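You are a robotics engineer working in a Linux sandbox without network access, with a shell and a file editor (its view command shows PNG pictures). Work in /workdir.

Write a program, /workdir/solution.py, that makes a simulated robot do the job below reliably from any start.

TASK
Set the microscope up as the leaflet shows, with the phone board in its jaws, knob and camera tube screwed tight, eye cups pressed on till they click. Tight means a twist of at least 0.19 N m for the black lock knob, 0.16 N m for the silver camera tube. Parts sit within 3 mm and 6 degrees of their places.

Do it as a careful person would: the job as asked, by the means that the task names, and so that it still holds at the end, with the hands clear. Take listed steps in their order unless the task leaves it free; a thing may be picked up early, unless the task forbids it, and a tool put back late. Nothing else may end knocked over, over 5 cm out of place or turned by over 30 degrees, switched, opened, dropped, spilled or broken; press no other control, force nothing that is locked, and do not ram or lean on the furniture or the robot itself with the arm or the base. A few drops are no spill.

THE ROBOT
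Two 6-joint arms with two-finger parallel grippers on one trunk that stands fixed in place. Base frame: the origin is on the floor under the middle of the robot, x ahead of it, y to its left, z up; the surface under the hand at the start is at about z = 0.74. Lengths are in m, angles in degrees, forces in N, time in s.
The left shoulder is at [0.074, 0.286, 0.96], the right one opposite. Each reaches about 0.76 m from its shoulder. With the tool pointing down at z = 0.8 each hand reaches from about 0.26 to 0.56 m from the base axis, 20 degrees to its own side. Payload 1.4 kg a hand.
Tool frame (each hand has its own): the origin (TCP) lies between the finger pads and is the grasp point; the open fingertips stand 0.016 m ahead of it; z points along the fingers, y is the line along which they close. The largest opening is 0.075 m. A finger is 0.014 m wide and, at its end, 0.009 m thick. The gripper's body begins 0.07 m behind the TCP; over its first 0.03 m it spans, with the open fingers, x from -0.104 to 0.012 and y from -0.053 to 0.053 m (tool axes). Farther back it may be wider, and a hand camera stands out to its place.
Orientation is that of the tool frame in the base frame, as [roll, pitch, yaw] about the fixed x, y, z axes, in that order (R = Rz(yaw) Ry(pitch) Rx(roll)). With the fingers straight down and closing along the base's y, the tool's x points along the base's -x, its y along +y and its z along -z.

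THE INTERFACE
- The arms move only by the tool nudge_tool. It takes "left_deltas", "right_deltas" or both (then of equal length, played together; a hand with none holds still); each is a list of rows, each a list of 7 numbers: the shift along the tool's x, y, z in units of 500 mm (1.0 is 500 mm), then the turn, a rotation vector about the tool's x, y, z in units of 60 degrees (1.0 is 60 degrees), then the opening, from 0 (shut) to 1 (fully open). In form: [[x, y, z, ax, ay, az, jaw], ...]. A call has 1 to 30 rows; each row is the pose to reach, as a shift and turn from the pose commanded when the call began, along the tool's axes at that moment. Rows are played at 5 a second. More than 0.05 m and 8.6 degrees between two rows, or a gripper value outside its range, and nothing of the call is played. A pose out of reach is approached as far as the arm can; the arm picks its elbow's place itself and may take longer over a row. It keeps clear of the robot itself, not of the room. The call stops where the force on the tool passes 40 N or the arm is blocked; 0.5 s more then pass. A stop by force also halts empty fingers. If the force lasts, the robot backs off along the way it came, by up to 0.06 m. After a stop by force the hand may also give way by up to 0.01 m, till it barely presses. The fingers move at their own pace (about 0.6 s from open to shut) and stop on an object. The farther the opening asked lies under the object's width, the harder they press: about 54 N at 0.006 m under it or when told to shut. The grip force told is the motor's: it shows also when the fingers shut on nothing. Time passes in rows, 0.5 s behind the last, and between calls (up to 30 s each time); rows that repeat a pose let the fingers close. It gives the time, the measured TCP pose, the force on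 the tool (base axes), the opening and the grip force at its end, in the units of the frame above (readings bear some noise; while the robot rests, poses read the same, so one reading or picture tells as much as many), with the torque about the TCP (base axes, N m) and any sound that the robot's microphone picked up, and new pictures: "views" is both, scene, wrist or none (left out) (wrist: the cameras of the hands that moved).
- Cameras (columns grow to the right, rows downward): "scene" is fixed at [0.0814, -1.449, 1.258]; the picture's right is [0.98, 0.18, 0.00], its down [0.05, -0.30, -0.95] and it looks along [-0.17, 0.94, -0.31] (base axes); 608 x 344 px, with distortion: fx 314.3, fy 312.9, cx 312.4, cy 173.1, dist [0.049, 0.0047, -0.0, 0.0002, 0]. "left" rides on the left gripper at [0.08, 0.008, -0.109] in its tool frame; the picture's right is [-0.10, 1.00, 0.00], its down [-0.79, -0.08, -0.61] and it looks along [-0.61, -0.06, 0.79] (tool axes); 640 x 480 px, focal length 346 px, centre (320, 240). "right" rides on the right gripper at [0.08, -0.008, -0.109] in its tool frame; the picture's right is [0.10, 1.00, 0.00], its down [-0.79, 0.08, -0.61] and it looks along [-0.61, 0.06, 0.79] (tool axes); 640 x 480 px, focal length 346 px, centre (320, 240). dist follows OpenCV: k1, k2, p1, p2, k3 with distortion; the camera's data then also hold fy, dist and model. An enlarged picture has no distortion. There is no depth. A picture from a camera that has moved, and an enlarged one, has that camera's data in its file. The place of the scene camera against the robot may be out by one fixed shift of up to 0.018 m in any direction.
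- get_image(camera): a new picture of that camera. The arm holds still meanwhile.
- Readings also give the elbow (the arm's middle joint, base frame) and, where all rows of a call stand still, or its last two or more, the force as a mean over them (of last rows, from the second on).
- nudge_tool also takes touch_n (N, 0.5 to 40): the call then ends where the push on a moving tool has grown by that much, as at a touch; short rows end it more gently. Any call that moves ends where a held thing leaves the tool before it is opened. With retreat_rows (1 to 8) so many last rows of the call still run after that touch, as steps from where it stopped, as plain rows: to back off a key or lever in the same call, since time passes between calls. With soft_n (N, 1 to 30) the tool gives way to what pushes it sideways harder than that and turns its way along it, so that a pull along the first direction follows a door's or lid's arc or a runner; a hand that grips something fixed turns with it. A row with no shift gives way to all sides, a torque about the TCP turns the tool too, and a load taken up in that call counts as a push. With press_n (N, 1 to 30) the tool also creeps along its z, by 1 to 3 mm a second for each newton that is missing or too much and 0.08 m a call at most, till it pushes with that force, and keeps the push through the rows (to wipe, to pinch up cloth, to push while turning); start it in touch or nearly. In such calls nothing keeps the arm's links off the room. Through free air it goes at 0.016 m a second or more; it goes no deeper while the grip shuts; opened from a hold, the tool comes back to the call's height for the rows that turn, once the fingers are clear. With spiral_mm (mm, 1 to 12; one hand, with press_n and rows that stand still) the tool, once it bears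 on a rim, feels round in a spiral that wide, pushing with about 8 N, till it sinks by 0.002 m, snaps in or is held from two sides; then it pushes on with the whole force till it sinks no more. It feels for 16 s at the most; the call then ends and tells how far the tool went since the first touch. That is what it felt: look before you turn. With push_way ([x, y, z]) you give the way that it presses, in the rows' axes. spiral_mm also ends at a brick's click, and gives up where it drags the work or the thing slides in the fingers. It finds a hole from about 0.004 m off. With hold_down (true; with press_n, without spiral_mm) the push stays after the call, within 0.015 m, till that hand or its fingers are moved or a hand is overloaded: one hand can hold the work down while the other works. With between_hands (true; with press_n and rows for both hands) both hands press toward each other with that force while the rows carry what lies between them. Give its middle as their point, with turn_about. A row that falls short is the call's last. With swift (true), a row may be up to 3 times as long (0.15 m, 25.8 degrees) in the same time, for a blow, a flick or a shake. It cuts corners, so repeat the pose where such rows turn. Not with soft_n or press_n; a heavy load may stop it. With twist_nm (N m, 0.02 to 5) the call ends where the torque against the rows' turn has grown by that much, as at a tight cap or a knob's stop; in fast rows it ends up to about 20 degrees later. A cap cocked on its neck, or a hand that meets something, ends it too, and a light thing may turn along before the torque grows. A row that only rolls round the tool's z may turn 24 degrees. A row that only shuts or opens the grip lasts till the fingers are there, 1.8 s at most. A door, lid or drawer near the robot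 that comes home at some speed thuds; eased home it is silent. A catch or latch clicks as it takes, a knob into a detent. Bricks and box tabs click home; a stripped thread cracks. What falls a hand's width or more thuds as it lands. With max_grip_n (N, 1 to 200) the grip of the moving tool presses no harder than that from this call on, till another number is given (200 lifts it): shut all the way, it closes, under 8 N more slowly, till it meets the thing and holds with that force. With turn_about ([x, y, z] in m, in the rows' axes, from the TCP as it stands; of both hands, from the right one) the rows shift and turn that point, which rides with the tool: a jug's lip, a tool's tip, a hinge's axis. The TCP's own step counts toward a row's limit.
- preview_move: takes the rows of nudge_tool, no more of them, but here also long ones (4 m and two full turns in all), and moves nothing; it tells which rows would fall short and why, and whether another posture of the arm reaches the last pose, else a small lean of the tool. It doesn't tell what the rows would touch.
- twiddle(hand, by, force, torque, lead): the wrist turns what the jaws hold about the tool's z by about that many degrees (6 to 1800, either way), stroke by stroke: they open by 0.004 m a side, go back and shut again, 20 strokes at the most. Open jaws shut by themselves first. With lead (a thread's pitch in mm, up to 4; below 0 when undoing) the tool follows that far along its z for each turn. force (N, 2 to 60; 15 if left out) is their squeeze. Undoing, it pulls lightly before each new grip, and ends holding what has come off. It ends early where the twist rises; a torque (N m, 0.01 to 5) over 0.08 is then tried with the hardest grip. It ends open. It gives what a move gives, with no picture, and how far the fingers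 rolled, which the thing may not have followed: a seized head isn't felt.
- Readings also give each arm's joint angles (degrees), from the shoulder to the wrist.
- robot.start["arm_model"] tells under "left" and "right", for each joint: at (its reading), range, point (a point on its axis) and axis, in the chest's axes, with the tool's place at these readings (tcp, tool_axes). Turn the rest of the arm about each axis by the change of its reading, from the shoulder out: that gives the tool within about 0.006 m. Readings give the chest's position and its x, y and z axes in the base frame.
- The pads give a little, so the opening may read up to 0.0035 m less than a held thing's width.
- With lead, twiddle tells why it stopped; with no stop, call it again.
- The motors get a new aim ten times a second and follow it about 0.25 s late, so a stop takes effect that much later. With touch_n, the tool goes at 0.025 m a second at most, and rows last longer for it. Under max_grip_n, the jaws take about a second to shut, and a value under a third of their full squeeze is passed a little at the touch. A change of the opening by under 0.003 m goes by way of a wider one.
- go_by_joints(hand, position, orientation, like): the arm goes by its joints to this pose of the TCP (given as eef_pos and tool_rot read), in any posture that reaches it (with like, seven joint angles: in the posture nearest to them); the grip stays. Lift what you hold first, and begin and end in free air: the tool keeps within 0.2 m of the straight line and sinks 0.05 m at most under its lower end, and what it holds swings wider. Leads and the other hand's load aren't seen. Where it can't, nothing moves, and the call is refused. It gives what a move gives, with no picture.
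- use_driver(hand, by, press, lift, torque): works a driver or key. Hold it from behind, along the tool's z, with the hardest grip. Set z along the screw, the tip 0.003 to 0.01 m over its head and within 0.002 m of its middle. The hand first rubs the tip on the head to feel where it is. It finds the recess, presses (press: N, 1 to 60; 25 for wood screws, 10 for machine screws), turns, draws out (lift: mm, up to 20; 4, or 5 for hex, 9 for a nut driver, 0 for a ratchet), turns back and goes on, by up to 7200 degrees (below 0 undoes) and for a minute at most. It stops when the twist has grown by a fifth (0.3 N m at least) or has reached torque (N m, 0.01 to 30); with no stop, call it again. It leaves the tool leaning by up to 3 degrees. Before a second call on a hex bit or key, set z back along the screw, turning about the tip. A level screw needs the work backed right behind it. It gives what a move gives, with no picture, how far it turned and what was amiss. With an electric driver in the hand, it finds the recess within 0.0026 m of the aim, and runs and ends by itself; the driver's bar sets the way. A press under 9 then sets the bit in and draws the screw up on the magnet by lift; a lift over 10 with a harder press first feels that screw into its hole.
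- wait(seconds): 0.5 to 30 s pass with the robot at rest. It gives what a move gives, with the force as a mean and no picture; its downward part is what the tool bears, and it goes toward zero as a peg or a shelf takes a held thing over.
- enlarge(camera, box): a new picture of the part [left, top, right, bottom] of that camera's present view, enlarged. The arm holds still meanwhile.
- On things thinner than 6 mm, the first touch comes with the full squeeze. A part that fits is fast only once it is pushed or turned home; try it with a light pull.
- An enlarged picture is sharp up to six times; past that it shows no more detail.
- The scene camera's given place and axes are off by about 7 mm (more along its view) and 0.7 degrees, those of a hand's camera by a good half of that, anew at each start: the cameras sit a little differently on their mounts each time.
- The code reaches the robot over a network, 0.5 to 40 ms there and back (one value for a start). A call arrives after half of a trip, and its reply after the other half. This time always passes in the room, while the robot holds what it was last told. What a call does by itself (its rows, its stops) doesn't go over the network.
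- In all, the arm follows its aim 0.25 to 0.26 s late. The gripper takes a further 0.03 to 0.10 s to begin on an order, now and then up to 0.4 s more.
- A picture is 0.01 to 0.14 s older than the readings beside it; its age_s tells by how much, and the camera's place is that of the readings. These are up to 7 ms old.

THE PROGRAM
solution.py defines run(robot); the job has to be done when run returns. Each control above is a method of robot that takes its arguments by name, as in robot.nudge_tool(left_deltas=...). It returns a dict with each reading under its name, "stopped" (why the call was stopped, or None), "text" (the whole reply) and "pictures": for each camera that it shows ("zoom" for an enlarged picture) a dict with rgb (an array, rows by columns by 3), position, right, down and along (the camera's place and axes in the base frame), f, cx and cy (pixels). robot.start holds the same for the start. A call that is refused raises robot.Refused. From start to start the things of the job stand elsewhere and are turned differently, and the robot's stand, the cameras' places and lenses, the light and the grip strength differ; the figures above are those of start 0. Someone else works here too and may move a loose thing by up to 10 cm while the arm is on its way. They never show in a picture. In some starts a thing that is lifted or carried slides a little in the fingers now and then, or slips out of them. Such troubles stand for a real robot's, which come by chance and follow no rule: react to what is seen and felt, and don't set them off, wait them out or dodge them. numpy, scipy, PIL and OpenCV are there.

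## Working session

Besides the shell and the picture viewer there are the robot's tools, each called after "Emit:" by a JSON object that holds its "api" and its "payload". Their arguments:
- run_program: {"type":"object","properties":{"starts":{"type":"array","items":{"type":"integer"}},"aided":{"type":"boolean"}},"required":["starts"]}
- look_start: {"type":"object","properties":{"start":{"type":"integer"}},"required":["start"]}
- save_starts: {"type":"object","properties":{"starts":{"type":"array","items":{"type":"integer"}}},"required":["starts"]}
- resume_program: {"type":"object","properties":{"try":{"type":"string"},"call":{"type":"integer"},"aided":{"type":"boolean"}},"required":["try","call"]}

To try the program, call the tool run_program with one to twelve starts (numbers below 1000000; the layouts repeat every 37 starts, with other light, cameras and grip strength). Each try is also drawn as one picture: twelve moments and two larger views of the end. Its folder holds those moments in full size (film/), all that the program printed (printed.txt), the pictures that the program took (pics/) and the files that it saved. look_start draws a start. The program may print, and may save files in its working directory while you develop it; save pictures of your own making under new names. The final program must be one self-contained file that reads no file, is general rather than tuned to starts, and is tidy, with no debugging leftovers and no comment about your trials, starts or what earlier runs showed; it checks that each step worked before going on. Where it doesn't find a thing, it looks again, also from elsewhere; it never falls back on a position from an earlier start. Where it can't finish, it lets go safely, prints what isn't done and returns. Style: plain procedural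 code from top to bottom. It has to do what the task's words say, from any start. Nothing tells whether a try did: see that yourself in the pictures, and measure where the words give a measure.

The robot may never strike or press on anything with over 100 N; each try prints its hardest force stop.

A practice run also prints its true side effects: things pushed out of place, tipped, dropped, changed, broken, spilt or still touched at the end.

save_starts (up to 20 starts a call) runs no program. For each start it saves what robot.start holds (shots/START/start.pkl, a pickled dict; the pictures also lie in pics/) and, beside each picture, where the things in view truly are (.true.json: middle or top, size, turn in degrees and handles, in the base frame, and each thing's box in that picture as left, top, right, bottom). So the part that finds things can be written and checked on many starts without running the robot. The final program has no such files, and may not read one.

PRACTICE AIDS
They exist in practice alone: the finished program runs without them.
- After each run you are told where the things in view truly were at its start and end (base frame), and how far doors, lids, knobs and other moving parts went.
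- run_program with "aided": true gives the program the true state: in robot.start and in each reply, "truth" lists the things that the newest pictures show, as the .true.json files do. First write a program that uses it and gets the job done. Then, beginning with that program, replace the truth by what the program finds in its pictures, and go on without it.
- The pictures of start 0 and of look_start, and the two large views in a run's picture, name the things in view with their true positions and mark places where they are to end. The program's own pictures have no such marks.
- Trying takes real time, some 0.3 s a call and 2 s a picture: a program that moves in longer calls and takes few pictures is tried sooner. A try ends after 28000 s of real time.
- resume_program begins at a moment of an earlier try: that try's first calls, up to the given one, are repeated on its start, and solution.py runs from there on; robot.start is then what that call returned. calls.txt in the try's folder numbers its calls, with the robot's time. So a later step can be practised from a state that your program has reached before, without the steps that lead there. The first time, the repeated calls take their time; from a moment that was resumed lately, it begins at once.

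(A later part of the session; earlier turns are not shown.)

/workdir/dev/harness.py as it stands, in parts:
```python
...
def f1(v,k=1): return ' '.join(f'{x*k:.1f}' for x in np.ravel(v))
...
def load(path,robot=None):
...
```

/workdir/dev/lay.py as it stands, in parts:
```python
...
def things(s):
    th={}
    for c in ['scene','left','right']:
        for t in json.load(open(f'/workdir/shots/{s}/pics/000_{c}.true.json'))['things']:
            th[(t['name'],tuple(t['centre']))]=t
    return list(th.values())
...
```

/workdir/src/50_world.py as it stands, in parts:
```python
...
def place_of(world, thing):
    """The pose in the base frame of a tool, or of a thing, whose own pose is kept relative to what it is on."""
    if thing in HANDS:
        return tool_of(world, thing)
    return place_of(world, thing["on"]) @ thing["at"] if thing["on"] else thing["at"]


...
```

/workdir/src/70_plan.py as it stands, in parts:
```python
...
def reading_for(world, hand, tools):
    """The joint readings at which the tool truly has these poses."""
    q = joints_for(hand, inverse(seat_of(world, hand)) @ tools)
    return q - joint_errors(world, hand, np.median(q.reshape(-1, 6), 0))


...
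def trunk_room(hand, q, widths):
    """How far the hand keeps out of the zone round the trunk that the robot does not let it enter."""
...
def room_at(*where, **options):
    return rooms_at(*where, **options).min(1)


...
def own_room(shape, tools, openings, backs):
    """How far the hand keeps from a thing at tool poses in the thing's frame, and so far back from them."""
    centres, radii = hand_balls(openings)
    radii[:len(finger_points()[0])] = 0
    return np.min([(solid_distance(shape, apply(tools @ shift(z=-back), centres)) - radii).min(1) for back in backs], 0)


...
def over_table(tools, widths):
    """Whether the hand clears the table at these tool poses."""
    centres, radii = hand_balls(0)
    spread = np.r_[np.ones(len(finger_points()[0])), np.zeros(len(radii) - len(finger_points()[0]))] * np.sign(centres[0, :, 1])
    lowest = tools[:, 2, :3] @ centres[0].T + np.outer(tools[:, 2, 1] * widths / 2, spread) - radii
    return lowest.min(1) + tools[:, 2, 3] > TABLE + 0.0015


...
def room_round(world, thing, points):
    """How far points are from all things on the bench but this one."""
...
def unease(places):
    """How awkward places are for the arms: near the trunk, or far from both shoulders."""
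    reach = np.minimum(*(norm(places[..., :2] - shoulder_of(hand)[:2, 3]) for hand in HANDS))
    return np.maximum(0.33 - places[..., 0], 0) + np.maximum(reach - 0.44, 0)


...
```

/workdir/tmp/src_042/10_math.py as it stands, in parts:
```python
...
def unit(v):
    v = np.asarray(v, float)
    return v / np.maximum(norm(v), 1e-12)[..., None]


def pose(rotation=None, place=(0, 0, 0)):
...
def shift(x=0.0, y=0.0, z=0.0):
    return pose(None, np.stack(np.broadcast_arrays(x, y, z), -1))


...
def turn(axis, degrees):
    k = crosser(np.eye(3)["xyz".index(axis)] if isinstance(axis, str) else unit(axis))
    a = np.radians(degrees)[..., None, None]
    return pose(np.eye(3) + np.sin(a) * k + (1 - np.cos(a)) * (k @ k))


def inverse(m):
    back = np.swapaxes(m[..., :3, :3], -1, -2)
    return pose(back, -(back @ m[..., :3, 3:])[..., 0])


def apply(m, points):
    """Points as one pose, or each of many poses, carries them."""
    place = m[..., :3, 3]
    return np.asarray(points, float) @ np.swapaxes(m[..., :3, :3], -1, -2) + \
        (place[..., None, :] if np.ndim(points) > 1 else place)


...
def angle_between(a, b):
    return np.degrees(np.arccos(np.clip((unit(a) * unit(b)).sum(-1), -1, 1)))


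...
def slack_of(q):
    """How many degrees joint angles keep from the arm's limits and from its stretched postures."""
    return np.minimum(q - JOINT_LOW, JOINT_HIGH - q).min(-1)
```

```bash
cd /workdir && cat runs/042_start8/printed.txt | head -5; python - <<'E'
import pickle
T=pickle.load(open('/workdir/runs/042_start8/truth.pkl','rb'))
for k,t in T.items(): print({a:b for a,b in t.items() if a not in('box','boxes','size','handles')})
E
```

```text
{'name': 'microscope base', 'centre': [0.352, -0.013, 0.773], 'yaw': -93.0, 'tilt': 0, 'foot_top_z': [0.74, 0.806]}
{'name': 'white stage plate', 'centre': [0.319, -0.011, 0.765], 'yaw': -93.0, 'tilt': 0, 'foot_top_z': [0.76, 0.77]}
{'name': 'brown board jaw', 'centre': [0.317, -0.05, 0.774], 'yaw': -94.0, 'tilt': 0, 'foot_top_z': [0.761, 0.788]}
{'name': 'brown board jaw', 'centre': [0.322, 0.028, 0.774], 'yaw': 87.0, 'tilt': 0, 'foot_top_z': [0.761, 0.788]}
{'name': 'spot lamp', 'centre': [0.376, 0.058, 0.801], 'yaw': -93.0, 'tilt': 2, 'foot_top_z': [0.759, 0.843]}
{'name': 'green phone board', 'centre': [0.319, -0.011, 0.781], 'yaw': -93.0, 'tilt': 0, 'foot_top_z': [0.779, 0.783]}
{'name': 'square column', 'centre': [0.423, -0.017, 0.837], 'yaw': 87.0, 'tilt': 1, 'foot_top_z': [0.76, 0.914]}
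{'name': 'black spacer sleeve', 'centre': [0.424, -0.017, 0.83], 'yaw': 86.0, 'tilt': 1, 'foot_top_z': [0.806, 0.854]}
{'name': 'blue focus arm', 'centre': [0.363, -0.013, 0.878], 'yaw': -93.0, 'tilt': 1, 'foot_top_z': [0.851, 0.905]}
{'name': 'binocular body', 'centre': [0.316, -0.01, 0.89], 'yaw': -94.0, 'tilt': 1, 'foot_top_z': [0.827, 0.953]}
{'name': 'eyepiece', 'centre': [0.275, 0.023, 0.949], 'yaw': 40.0, 'tilt': 26, 'foot_top_z': [0.916, 0.981]}
{'name': 'eyepiece', 'centre': [0.271, -0.037, 0.949], 'yaw': -99.0, 'tilt': 26, 'foot_top_z': [0.918, 0.979]}
{'name': 'red eyepiece camera', 'centre': [0.336, -0.012, 0.959], 'yaw': 123.0, 'tilt': 1, 'foot_top_z': [0.93, 0.987]}
{'name': 'black lock knob', 'centre': [0.422, -0.017, 0.914], 'yaw': -29.0, 'tilt': 1, 'foot_top_z': [0.904, 0.924]}
{'name': 'rubber eye cup', 'centre': [0.259, -0.036, 0.973], 'yaw': -94.0, 'tilt': 26, 'foot_top_z': [0.959, 0.988]}
{'name': 'silver camera tube', 'centre': [0.549, 0.267, 0.757], 'yaw': 96.0, 'tilt': 0, 'foot_top_z': [0.74, 0.774]}
{'name': 'packing insert', 'centre': [0.366, 0.268, 0.75], 'yaw': -90.0, 'tilt': 0, 'foot_top_z': [0.74, 0.761]}
{'name': 'board stand', 'centre': [0.254, -0.359, 0.746], 'yaw': -106.0, 'tilt': 0, 'foot_top_z': [0.74, 0.752]}
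{'name': 'label feeder', 'centre': [0.466, 0.685, 0.777], 'yaw': -90.0, 'tilt': 0, 'foot_top_z': [0.74, 0.815]}
{'name': 'spot lamp', 'centre': [0.367, -0.086, 0.801], 'yaw': -93.0, 'tilt': 2, 'foot_top_z': [0.759, 0.843]}
{'name': 'rubber eye cup', 'centre': [0.263, 0.024, 0.973], 'yaw': 87.0, 'tilt': 26, 'foot_top_z': [0.959, 0.988]}
{'name': 'microscope leaflet', 'centre': [0.755, -0.003, 0.873], 'yaw': -86.0, 'tilt': 0, 'foot_top_z': [0.74, 1.005]}
{'name': 'red mailer right inner wall', 'centre': [0.35, 0.823, 0.741], 'moves': 'turns', 'axis': [-1.0, 0.0, 0.0], 'pivot': [0.35, 0.855, 0.741], 'now': 0.0, 'shut_open': [90.0, 0.0]}
{'name': 'return label', 'centre': [0.42, 0.685, 0.815], 'yaw': -90.0, 'tilt': 0, 'foot_top_z': [0.815, 0.816]}
```

View /workdir/runs/042_start8/film.png

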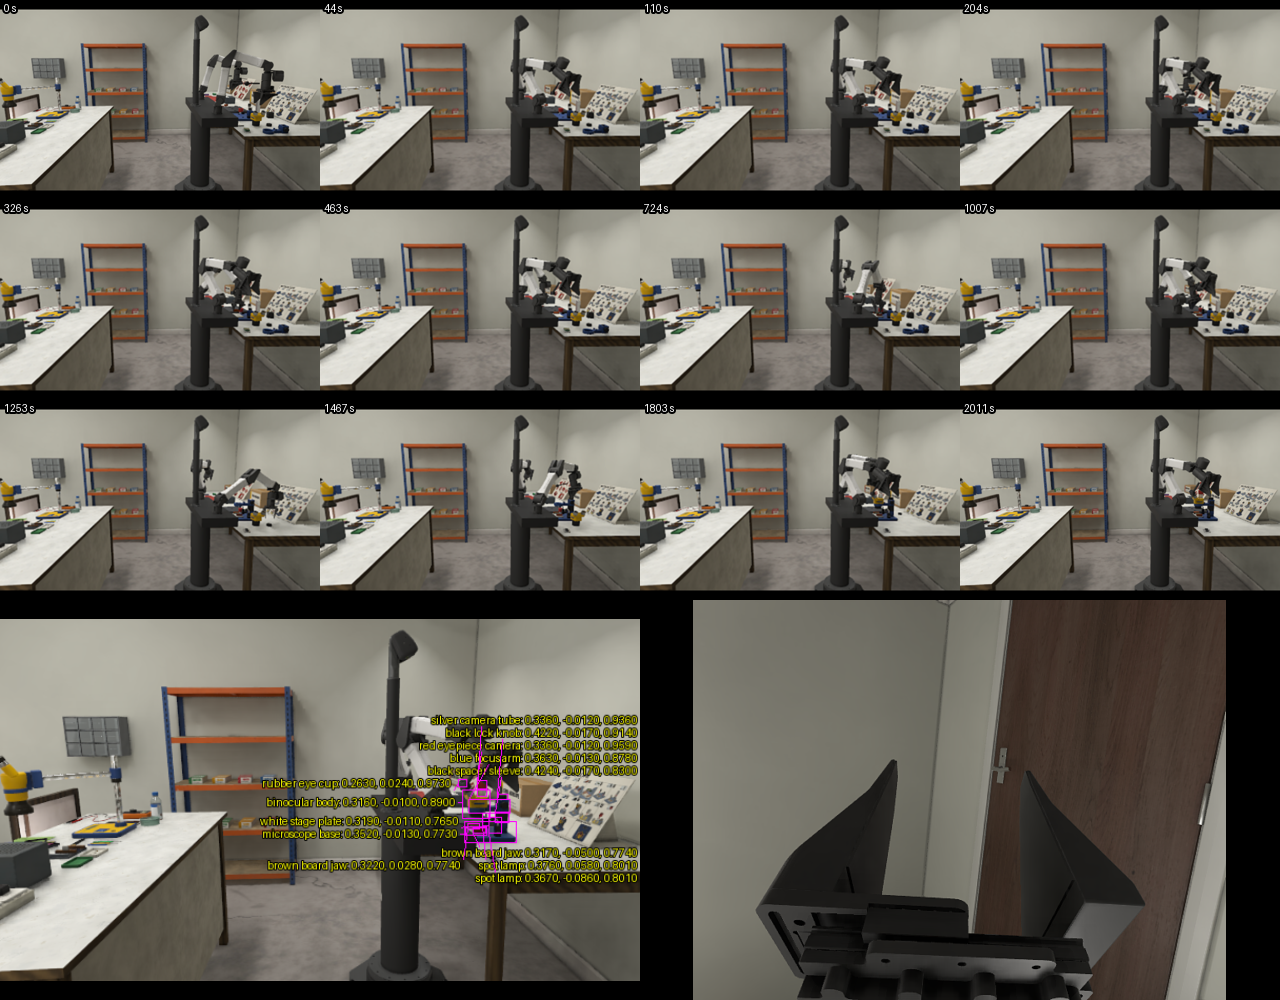

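```bash
cd /workdir && python - <<'E'
import pickle,glob
for f in sorted(glob.glob('/workdir/runs/0[34]*/truth.pkl')):
    T=pickle.load(open(f,'rb')); L=open(f.replace('truth.pkl','log.txt')).read()
    if 'after tube' in L and ('binocular body',0) in T: print(f[14:26],[(k[0][:6],t.get('yaw'),t.get('tilt')) for k,t in T.items() if k[0] in('binocular body','blue focus arm','microscope base')])
E
grep -n "def arm_pieces" -A42 src/30_parts.py | cut -c1-190; sleep 240; cat tmp/simA.txt tmp/simB.txt
```

```text
042_start16/ [('micros', 82.0, 0), ('blue f', 82.0, 1), ('binocu', 81.0, 1)]
042_start3/t [('micros', -90.0, 0), ('blue f', -90.0, 1), ('binocu', -90.0, 1)]
042_start8/t [('micros', -93.0, 0), ('blue f', -93.0, 1), ('binocu', -94.0, 1)]
59:def arm_pieces():
60-    ring = [(27.5, 0), (35, 0), (35, 19.7), (30.5, 19.7), (27.5, 16.7), (27.5, 0)]
61-    pieces = [collar(23.1, 20.1, 7.7, 0, 50, 2.5, 2.3, "blue"), lathe(ring, "blue", mm(0, -105), 36),
62-              block(15, 27, 0, 18.6, "blue", mm(0, -47))]
63-    for s in (1, -1):
64-        pieces.append(drum(15.6, 23, 37.2, "black", mm(z=28) @ turn("y", 90 * s), bevel=1, sides=20))
65-        pieces.append(block(2.6, 5, 18.6, 29.5, "blue", mm(s * 11.2, -58)))
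66-    return pieces
67-
68-
69-def knob_pieces():
70-    return [drum(18.3, 0.5, 17.5, "black")]
71-
72-
73-def body_pieces():
74-    head = BODY_HEAD
75-    pieces = [drum(27, 0, 46, "black", bevel=1.5, sides=36),
76-              prism([(0, 0, 44), (28, 37, 44), (28, 37, 84.4), (23.4, 32.4, 89), (0, 0, 89)], "yellow", mm(0, 3), corner=10.3),
77-              block(8, 8, 44.8, 53, "yellow", mm(0, 44)), block(46, 15.8, -40.7, -23.5, "yellow", head, corner=15.2),
78-              drum(12.3, 89, 95.5, "yellow", mm(0, 20)), drum(12.3, 95.5, 97.5, "silver", mm(0, 20)),
79-              patch(9, 9, 97.5, "black", mm(0, 20), sides=24)]
80-    for s in (1, -1):
81-        pieces.append(lathe([(12, -23.5), (15.1, -23.5), (15.1, 0), (13.7, 0), (12, -2), (12, -23.5)],
82-                            ["steel"] * 4 + ["black"], head @ mm(s * 30)))
83-        pieces.append(patch(4, 22.2, 28, "blue", mm(0, 3.5, 61.1) @ turn("y", 90 * s)))
84-    return pieces
85-
86-
87-def tube_pieces():
88-    return [lathe([(11.9, 0), (16.9, 0), (16.9, 34), (13.7, 34), (11.9, 31.8), (11.9, 0)], "silver")]
89-
90-
91-def camera_pieces():
92-    return [drum(11.5, 0, 21, "silver", bevel=1.5), drum(21, 20, 56, "red", bevel=2.5), patch(14, 14, 56, "glass", sides=28)]
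93-
94-
95-def eyepiece_pieces():
96-    barrel = [(0, 22), (15, 22), (15, 29.3), (15, 32.7), (15, 45.5), (12, 45.5), (12, 50.7), (10.7, 52), (0, 52)]
97-    return [drum(11.5, 0, 23, "silver", bevel=2), lathe(barrel, ["black"] * 2 + ["white"] + ["black"] * 4 + ["glass"])]
98-
99-
100-def cup_pieces():
101-    return [lathe([(12.3, 0), (17, 0), (17, 15), (14.8, 15), (12.3, 12.5), (12.3, 0)], "rubber")]
0 123s rows 3104 calls 265: jaw+1 14s; board [skew 7.8]; lamp+4 51s; column+1 12s
1 66s rows 2053 calls 171: plate [no way: unknown., FAILED]; jaw [no way: unknown., FAILED]; board [no way: unknown., FAILED]; lamp [no way: unknown., FAILED]; column+2 9s [ASIDE eyepiece]; arm 33s [SHOVE arm 601.6 -506.9, noshove arm 603.7 -510.8, no way was found to , SHOVE arm 576.5 -484.5, SHOVE arm 516.3 -484.4, SHOVE arm 464.5 -458.5, SHOVE arm 456.9 -442.3, noshove arm 455.7 -445.5, FAILED]; knob [stroke 17 t29]; tube+1
3 84s rows 2984 calls 252: jaw+2 30s; lamp+2 23s [skew 1.8]; column+1 [ASIDE body, skew 14.8]; knob [stroke 18 t29]; body+1
11 102s rows 3191 calls 261: lamp+4 31s; column 8s; tube+1 11s; cup+1 19s
12 2s rows 0 calls 0: plate [no way: unknown., FAILED]; jaw [no way: unknown., FAILED]; board [no way: unknown., FAILED]; lamp [no way: unknown., FAILED]; column [no way: unknown., FAILED]; sleeve [no way: unknown., FAILED]; arm [no way: unknown., FAILED]; knob [no way: unknown., FAILED]; body [no way: unknown., FAILED]; tube [no way: unknown., FAILED]; camera [no way: unknown., FAILED]; eyepiece [no way: unknown., FAILED]; cup [no way: unknown., FAILED]
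13 97s rows 3473 calls 282: lamp+3 32s; body+1; tube+1 9s; eyepiece+1 10s; cup+2 17s
```

```bash
cd /workdir && pkill -f dev/sim.py; cat tmp/simA.txt tmp/simB.txt | grep -v unknown | tail -n +5; (python dev/sim.py 042_start{1,4,5,6,7,9} > tmp/simA.txt 2>&1 &) ; (python dev/sim.py 042_start{0,10,16,19,8} 14 15 17 18 > tmp/simB.txt 2>&1 &) ; sleep 570; cat tmp/simA.txt tmp/simB.txt
```

```text
1 92s rows 3068 calls 251: jaw+1 12s; lamp+1 20s [noshove lamp 713.7 87.8, no way was found to , FAILED]; column+2 [ASIDE eyepiece]; arm 29s [SHOVE arm 587.8 -490.7, SHOVE arm 567.1 -523.1, SHOVE arm 523.9 -477.7, SHOVE arm 465.8 -463.1, SHOVE arm 459.0 -486.3, noshove arm 454.5 -485.5, no way was found to , FAILED]; knob [stroke 17 t29]
4 136s rows 3516 calls 277: jaw+3 82s; lamp+2 14s [skew 12.0]; body+1; cup+2 17s
5 116s rows 3227 calls 266: jaw+2 72s [SHOVE jaw 554.5 185.5, SHOVE jaw 556.4 245.5]; board [skew 11.8]; lamp+3 17s; column+1; arm [skew 21.1]
6 85s rows 3772 calls 299: plate [SHOVE plate 222.2 -320.2, skew 1.7]; jaw+1 11s; board [skew 12.0]; lamp+5 31s; eyepiece+1; cup+2 15s
7 111s rows 3756 calls 317: jaw+3 51s; lamp+6 26s; column+2 11s [ASIDE sleeve, skew 12.8, ASIDE cup, skew 9.2]; sleeve+1; arm+1; knob [stroke 17 t29]
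0 67s rows 3075 calls 258: jaw+1 12s; board [skew 8.2]; lamp+3 21s [skew 13.0]; column+1
10 99s rows 3262 calls 269: jaw+2 39s; board [skew 22.6]; lamp+4 27s [skew 13.6]; body+1
16 130s rows 2920 calls 241: plate [skew 14.3]; jaw+1 13s; lamp+2 74s [skew 4.8, noshove lamp 191.2 -11.9, no way was found to , FAILED]; cup+1 13s
19 55s rows 3017 calls 253: jaw+1 14s; board [skew 22.8]; lamp+3 16s; column+1
8 88s rows 3071 calls 257: jaw+1 9s; lamp+4 51s [skew 37.6, SHOVE lamp 324.2 138.9, SHOVE lamp 339.4 125.7, skew 8.4]
```

```bash
cd /workdir && cat tmp/simA.txt tmp/simB.txt | tail -n +6 | grep "^9\|^1[4578]"; python dev/why.py 1:f3 1:6 16:f3; cat dev/top.py | head -12; python - <<'E'
import sys; sys.path.insert(0,'/workdir/dev')
import lay
for s in (1,16): print([(t['name'],t['centre'],t['yaw'],t['tilt']) for t in lay.things(s) if 'lamp' in t['name'] or 'carton' in t['name'] or 'leaflet' in t['name']])
E
```

```text
9 70s rows 3030 calls 251: lamp+4 20s; column+1; eyepiece 9s; cup 8s
lamp 713.7 87.8 748.5 tilt 89.8 yaw -123.8 base 484.8 -196.9 -90.5
  stop 1 right 152 ok:77 body:33 base:9 base+lamp:4 lim+body:2 table+base:2
arm 618.0 -541.9 764.5 tilt 0.1 yaw -67.7 base 484.8 -196.9 -90.5
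  stop 0 right 241 ok:55 body:138 knob:16 lim:3 knob+body:26 table+knob:3
  stop 1 left 10 ok:7 lim:3
  stop 1 right 62 ok:3 lim:59
lamp 191.2 -11.9 748.5 tilt 92.6 yaw 147.1 base 400.5 -127.9 82.3
  stop 0 left 2123 trunk:1321 trunk+tray:453 trunk+table:243 lim+trunk:14 trunk+table+tray:89 lim+trunk+table:3
  stop 0 right 2921 trunk:1835 trunk+tray:647 trunk+table:242 lim+trunk:24 trunk+table+tray:122 trunk+base+tray:17
  stop 1 left 45 ok:10 trunk:3 trunk+camera:29 trunk+table+camera:2 trunk+base+camera:1
  stop 1 right 193 ok:86 trunk:3 lim:3 eyepiece:3 jaw:1 body+eyepiece:30
"""top.py S:STEP:x,y .. : plan view of a world round a place (x up, y left), 50 mm grid"""
import sys; sys.path.insert(0,'/workdir/dev')
from harness import *
def plan(w,c,half=.13,n=300):
    im=np.full((n,n,3),255,np.uint8); P=lambda p:np.int32(np.stack([(c[1]-p[...,1]),(c[0]-p[...,0])],-1)/half*n/2+n/2)
    for g in np.arange(-.7,.9,.05):
        cv2.line(im,P(np.array([g,-1])),P(np.array([g,1])),(235,235,235)); cv2.line(im,P(np.array([-1,g])),P(np.array([1,g])),(235,235,235))
    cv2.line(im,P(np.array([.167,-.47])),P(np.array([.167,.47])),(0,0,255))
    F=[]
    for t in present(w):
        at=place_of(w,t); pts=apply(at,t['shape']['points'])
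        for f,p,nn in zip(t['shape']['faces'],t['shape']['paints'],t['shape']['normals']@at[:3,:3].T):
[('spot lamp', [0.703, 0.11, 0.749], -47.0, 90), ('spot lamp', [0.581, 0.09, 0.759], -88.0, 52)]
[('spot lamp', [0.422, 0.409, 0.749], 93.0, 90)]
```

```bash
cd /workdir && sed -n 12,30p dev/top.py; python dev/top.py 16:f3:0.22,0 1:f3:0.68,0.09 1:6:0.55,-0.47
```

```text
        for f,p,nn in zip(t['shape']['faces'],t['shape']['paints'],t['shape']['normals']@at[:3,:3].T):
            if nn[2]>.05: F.append((pts[f][:,2].mean()+1e-4*(PALETTE[p].sum()<150),P(pts[f]),tuple(map(int,np.clip(PALETTE[p][::-1]*(.6+.4*nn[2])+20,0,235)))))
    for z,p,col in sorted(F,key=lambda f:f[0]): cv2.fillConvexPoly(im,p,col)
    cv2.rectangle(im,(0,0),(n-1,n-1),0); return im
if __name__=='__main__':
    ims=[]
    for a in sys.argv[1:]:
        s,i,c=a.split(':'); w=load(f'/workdir/tmp/dry{s}_{i}.pkl' if '/' not in s else s)[1]; ims.append((a,plan(w,eval(c))))
    tile(ims,4,flip=False)
```

View /workdir/tmp/a.png

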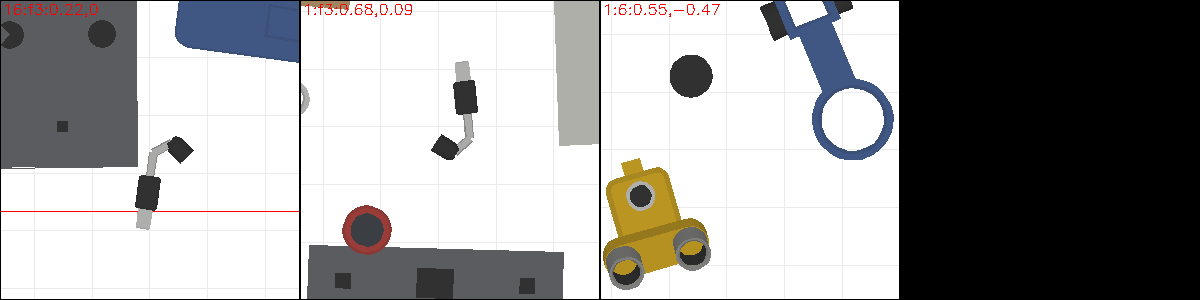

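```bash
cd /workdir && grep -n "def lamp_pieces" -A8 src/30_parts.py | cut -c1-200; grep -n "^LAMP_HEAD" src/30_parts.py; cat > tmp/t53.py <<'E'
import sys; sys.path.insert(0,'/workdir/dev')
from harness import *
for st in ('16_f3','1_f3'):
    w=load(f'/workdir/tmp/dry{st}.pkl')[1]; thing=[t for t in w['things'] if t['kind']=='lamp' and not t['fitted']][0]
    shape,at,rng=thing['shape'],place_of(w,thing),np.random.default_rng(0); count=40000
    points,centre=apply(at,shape['skin'][:120]),apply(at,shape['centre'])
    ways=(turn("z",np.arange(0,360,15.0))[:,None,:3,0]*np.array([[0.025],[0.045],[0.07]])).reshape(-1,3)
    paths=shift(*np.moveaxis(ways[:,None]*np.linspace(0,1,5)[:,None],-1,0))
    room=room_round(w,thing,apply(paths,points+0.004*UP))
    gain=np.minimum(room[:,-1],0.045).mean(1)-0.5*unease(centre+ways)
    room=room.min(2); free=(room.min(1)>np.minimum(room[:,0],0.002)-0.002)&(centre[0]+ways[:,0]>min(centre[0]-0.003,0.28))
    print(st,free.sum())
    for way in ways[free][np.argsort(-gain[free])[:12:2]]:
        rotations=turn("z",rng.uniform(0,360,count))@turn("y",180-rng.uniform(0,60,count))@turn("z",rng.uniform(0,360,count))
        touched=points[rng.integers(len(points),size=count)]
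        height=np.maximum(touched[:,2]-0.005,points[:,2].min()+0.005)
        tips=np.c_[touched[:,:2]-np.outer(rng.uniform(0.009,0.02,count),unit(way)[:2]),np.minimum(height,points[:,2].min()+0.02)]
        tools=pose(None,tips)@rotations@mm(z=-14); n=[]
        tools=tools[over_table(tools,0)]; n.append(len(tools))
        for hand in HANDS:
            q=reading_for(w,hand,tools); T=tools[slack_of(q)>3]; n+=[hand,len(T)]
            if not len(T): continue
            T=T[trunk_room(hand,reading_for(w,hand,T),0.)>0]; n.append(len(T))
            if not len(T): continue
            gap,bite,above=(own_room(shape,inverse(at)@pose(None,step)@T,0,[0]) for step in (0*way,0.01*unit(way),0.012*UP))
            T=T[(gap>0.003)&(above>0.003)&(bite<-0.002)]; n.append(len(T))
            for step,least in ((0*way,0.002),(0.04*UP,0.008),(0.5*way,0.001),(way,0.001),(way+0.04*UP,0.005)):
                if len(T):
                    q=reading_for(w,hand,pose(None,step)@T); ok=(room_at(w,hand,q,0.,thing,far=.01)>least); n.append(f'r{ok.sum()}'); T=T[ok&(slack_of(q)>3)]; n.append(len(T))
            if len(T): n.append('tilt '+f1(angle_between(T[:4,:3,2],-UP)))
        print(f1(way,1e3),*n)
E
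python tmp/t53.py; cat tmp/simB.txt | tail -4
```

```text
44:def lamp_pieces():
45-    return [block(6, 6, 0, 18, "silver", bevel=1), block(9, 9, 17, 45.2, "black", bevel=1.4, corner=1.41, steps=1),
46-            drum(3.5, 45, 66.5, "silver", sides=8), drum(3.5, 0, 18, "silver", mm(z=66.5) @ turn("x", 53), sides=8),
47-            lathe([(0, -19.7), (5, -19.7), (8, -14.7), (8, 0), (0, 0)], "black", LAMP_HEAD, 20)]
48-
49-
50-def column_pieces():
51-    return [prism([(0, 0, 0), (12.7, 9.7, 0), (15, 12, 2.3), (15, 12, 143.8), (12.7, 9.7, 146), (0, 0, 146)], "silver"),
52-            drum(4, 146, 154, "steel", sides=16)]
4:LAMP_HEAD = mm(0, -29.2, 67.2) @ turn("x", 127.5)
16_f3 18
49.5 -49.5 0.0 8485 left 5453 558 0 right 5455 667 0
35.0 -60.6 0.0 8439 left 5553 609 6 r0 0 right 5412 742 5 r0 0
67.6 -18.1 0.0 8431 left 5490 450 0 right 5427 553 0
39.0 -22.5 0.0 8507 left 5495 480 0 right 5460 581 0
11.6 -43.5 0.0 8533 left 5683 706 15 r0 0 right 5459 814 17 r0 0
12.5 -21.7 0.0 8599 left 5647 612 3 r0 0 right 5557 745 6 r0 0
1_f3 69
-67.6 18.1 0.0 9876 left 39 39 0 right 0
-70.0 0.0 0.0 9864 left 48 48 0 right 0
-45.0 0.0 0.0 9695 left 51 51 0 right 0
-67.6 -18.1 0.0 9966 left 46 46 1 r0 0 right 0
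-43.5 -11.6 0.0 9958 left 52 52 0 right 0
-35.0 60.6 0.0 9989 left 60 60 0 right 1 1 0
16 130s rows 2920 calls 241: plate [skew 14.3]; jaw+1 13s; lamp+2 74s [skew 4.8, noshove lamp 191.2 -11.9, no way was found to , FAILED]; cup+1 13s
19 55s rows 3017 calls 253: jaw+1 14s; board [skew 22.8]; lamp+3 16s; column+1
8 88s rows 3071 calls 257: jaw+1 9s; lamp+4 51s [skew 37.6, SHOVE lamp 324.2 138.9, SHOVE lamp 339.4 125.7, skew 8.4]
14 235s rows 2960 calls 236: jaw+1 161s [skew 2.7, SHOVE jaw 236.0 66.9, noshove jaw 235.3 67.0, no way was found to , FAILED]; board 32s [noshove board 263.9 -556.3, no way was found to , FAILED]; lamp+4 21s [ASIDE eyepiece]
```

```bash
cd /workdir; ls; cat tmp/simB.txt | tail -30; wc -l src/*.py; ps aux | grep python | head
```

```text
dev
pics
runs
shots
solution.py
src
start0
tmp
0 67s rows 3075 calls 258: jaw+1 12s; board [skew 8.2]; lamp+3 21s [skew 13.0]; column+1
10 99s rows 3262 calls 269: jaw+2 39s; board [skew 22.6]; lamp+4 27s [skew 13.6]; body+1
16 130s rows 2920 calls 241: plate [skew 14.3]; jaw+1 13s; lamp+2 74s [skew 4.8, noshove lamp 191.2 -11.9, no way was found to , FAILED]; cup+1 13s
19 55s rows 3017 calls 253: jaw+1 14s; board [skew 22.8]; lamp+3 16s; column+1
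8 88s rows 3071 calls 257: jaw+1 9s; lamp+4 51s [skew 37.6, SHOVE lamp 324.2 138.9, SHOVE lamp 339.4 125.7, skew 8.4]
14 235s rows 2960 calls 236: jaw+1 161s [skew 2.7, SHOVE jaw 236.0 66.9, noshove jaw 235.3 67.0, no way was found to , FAILED]; board 32s [noshove board 263.9 -556.3, no way was found to , FAILED]; lamp+4 21s [ASIDE eyepiece]
15 67s rows 2939 calls 245: plate [skew 13.6]; board [skew 5.2]; lamp+3 21s [skew 1.6]; cup+1 11s
   164 src/10_math.py
   120 src/20_mesh.py
   118 src/30_parts.py
   105 src/35_kinds.py
   218 src/40_fit.py
   247 src/50_world.py
   419 src/60_search.py
   482 src/70_plan.py
   234 src/80_move.py
   583 src/85_work.py
    81 src/90_run.py
  2771 total
agent     2951  0.0  0.0   4320  2632 ?        S    19:15   0:00 grep python
```

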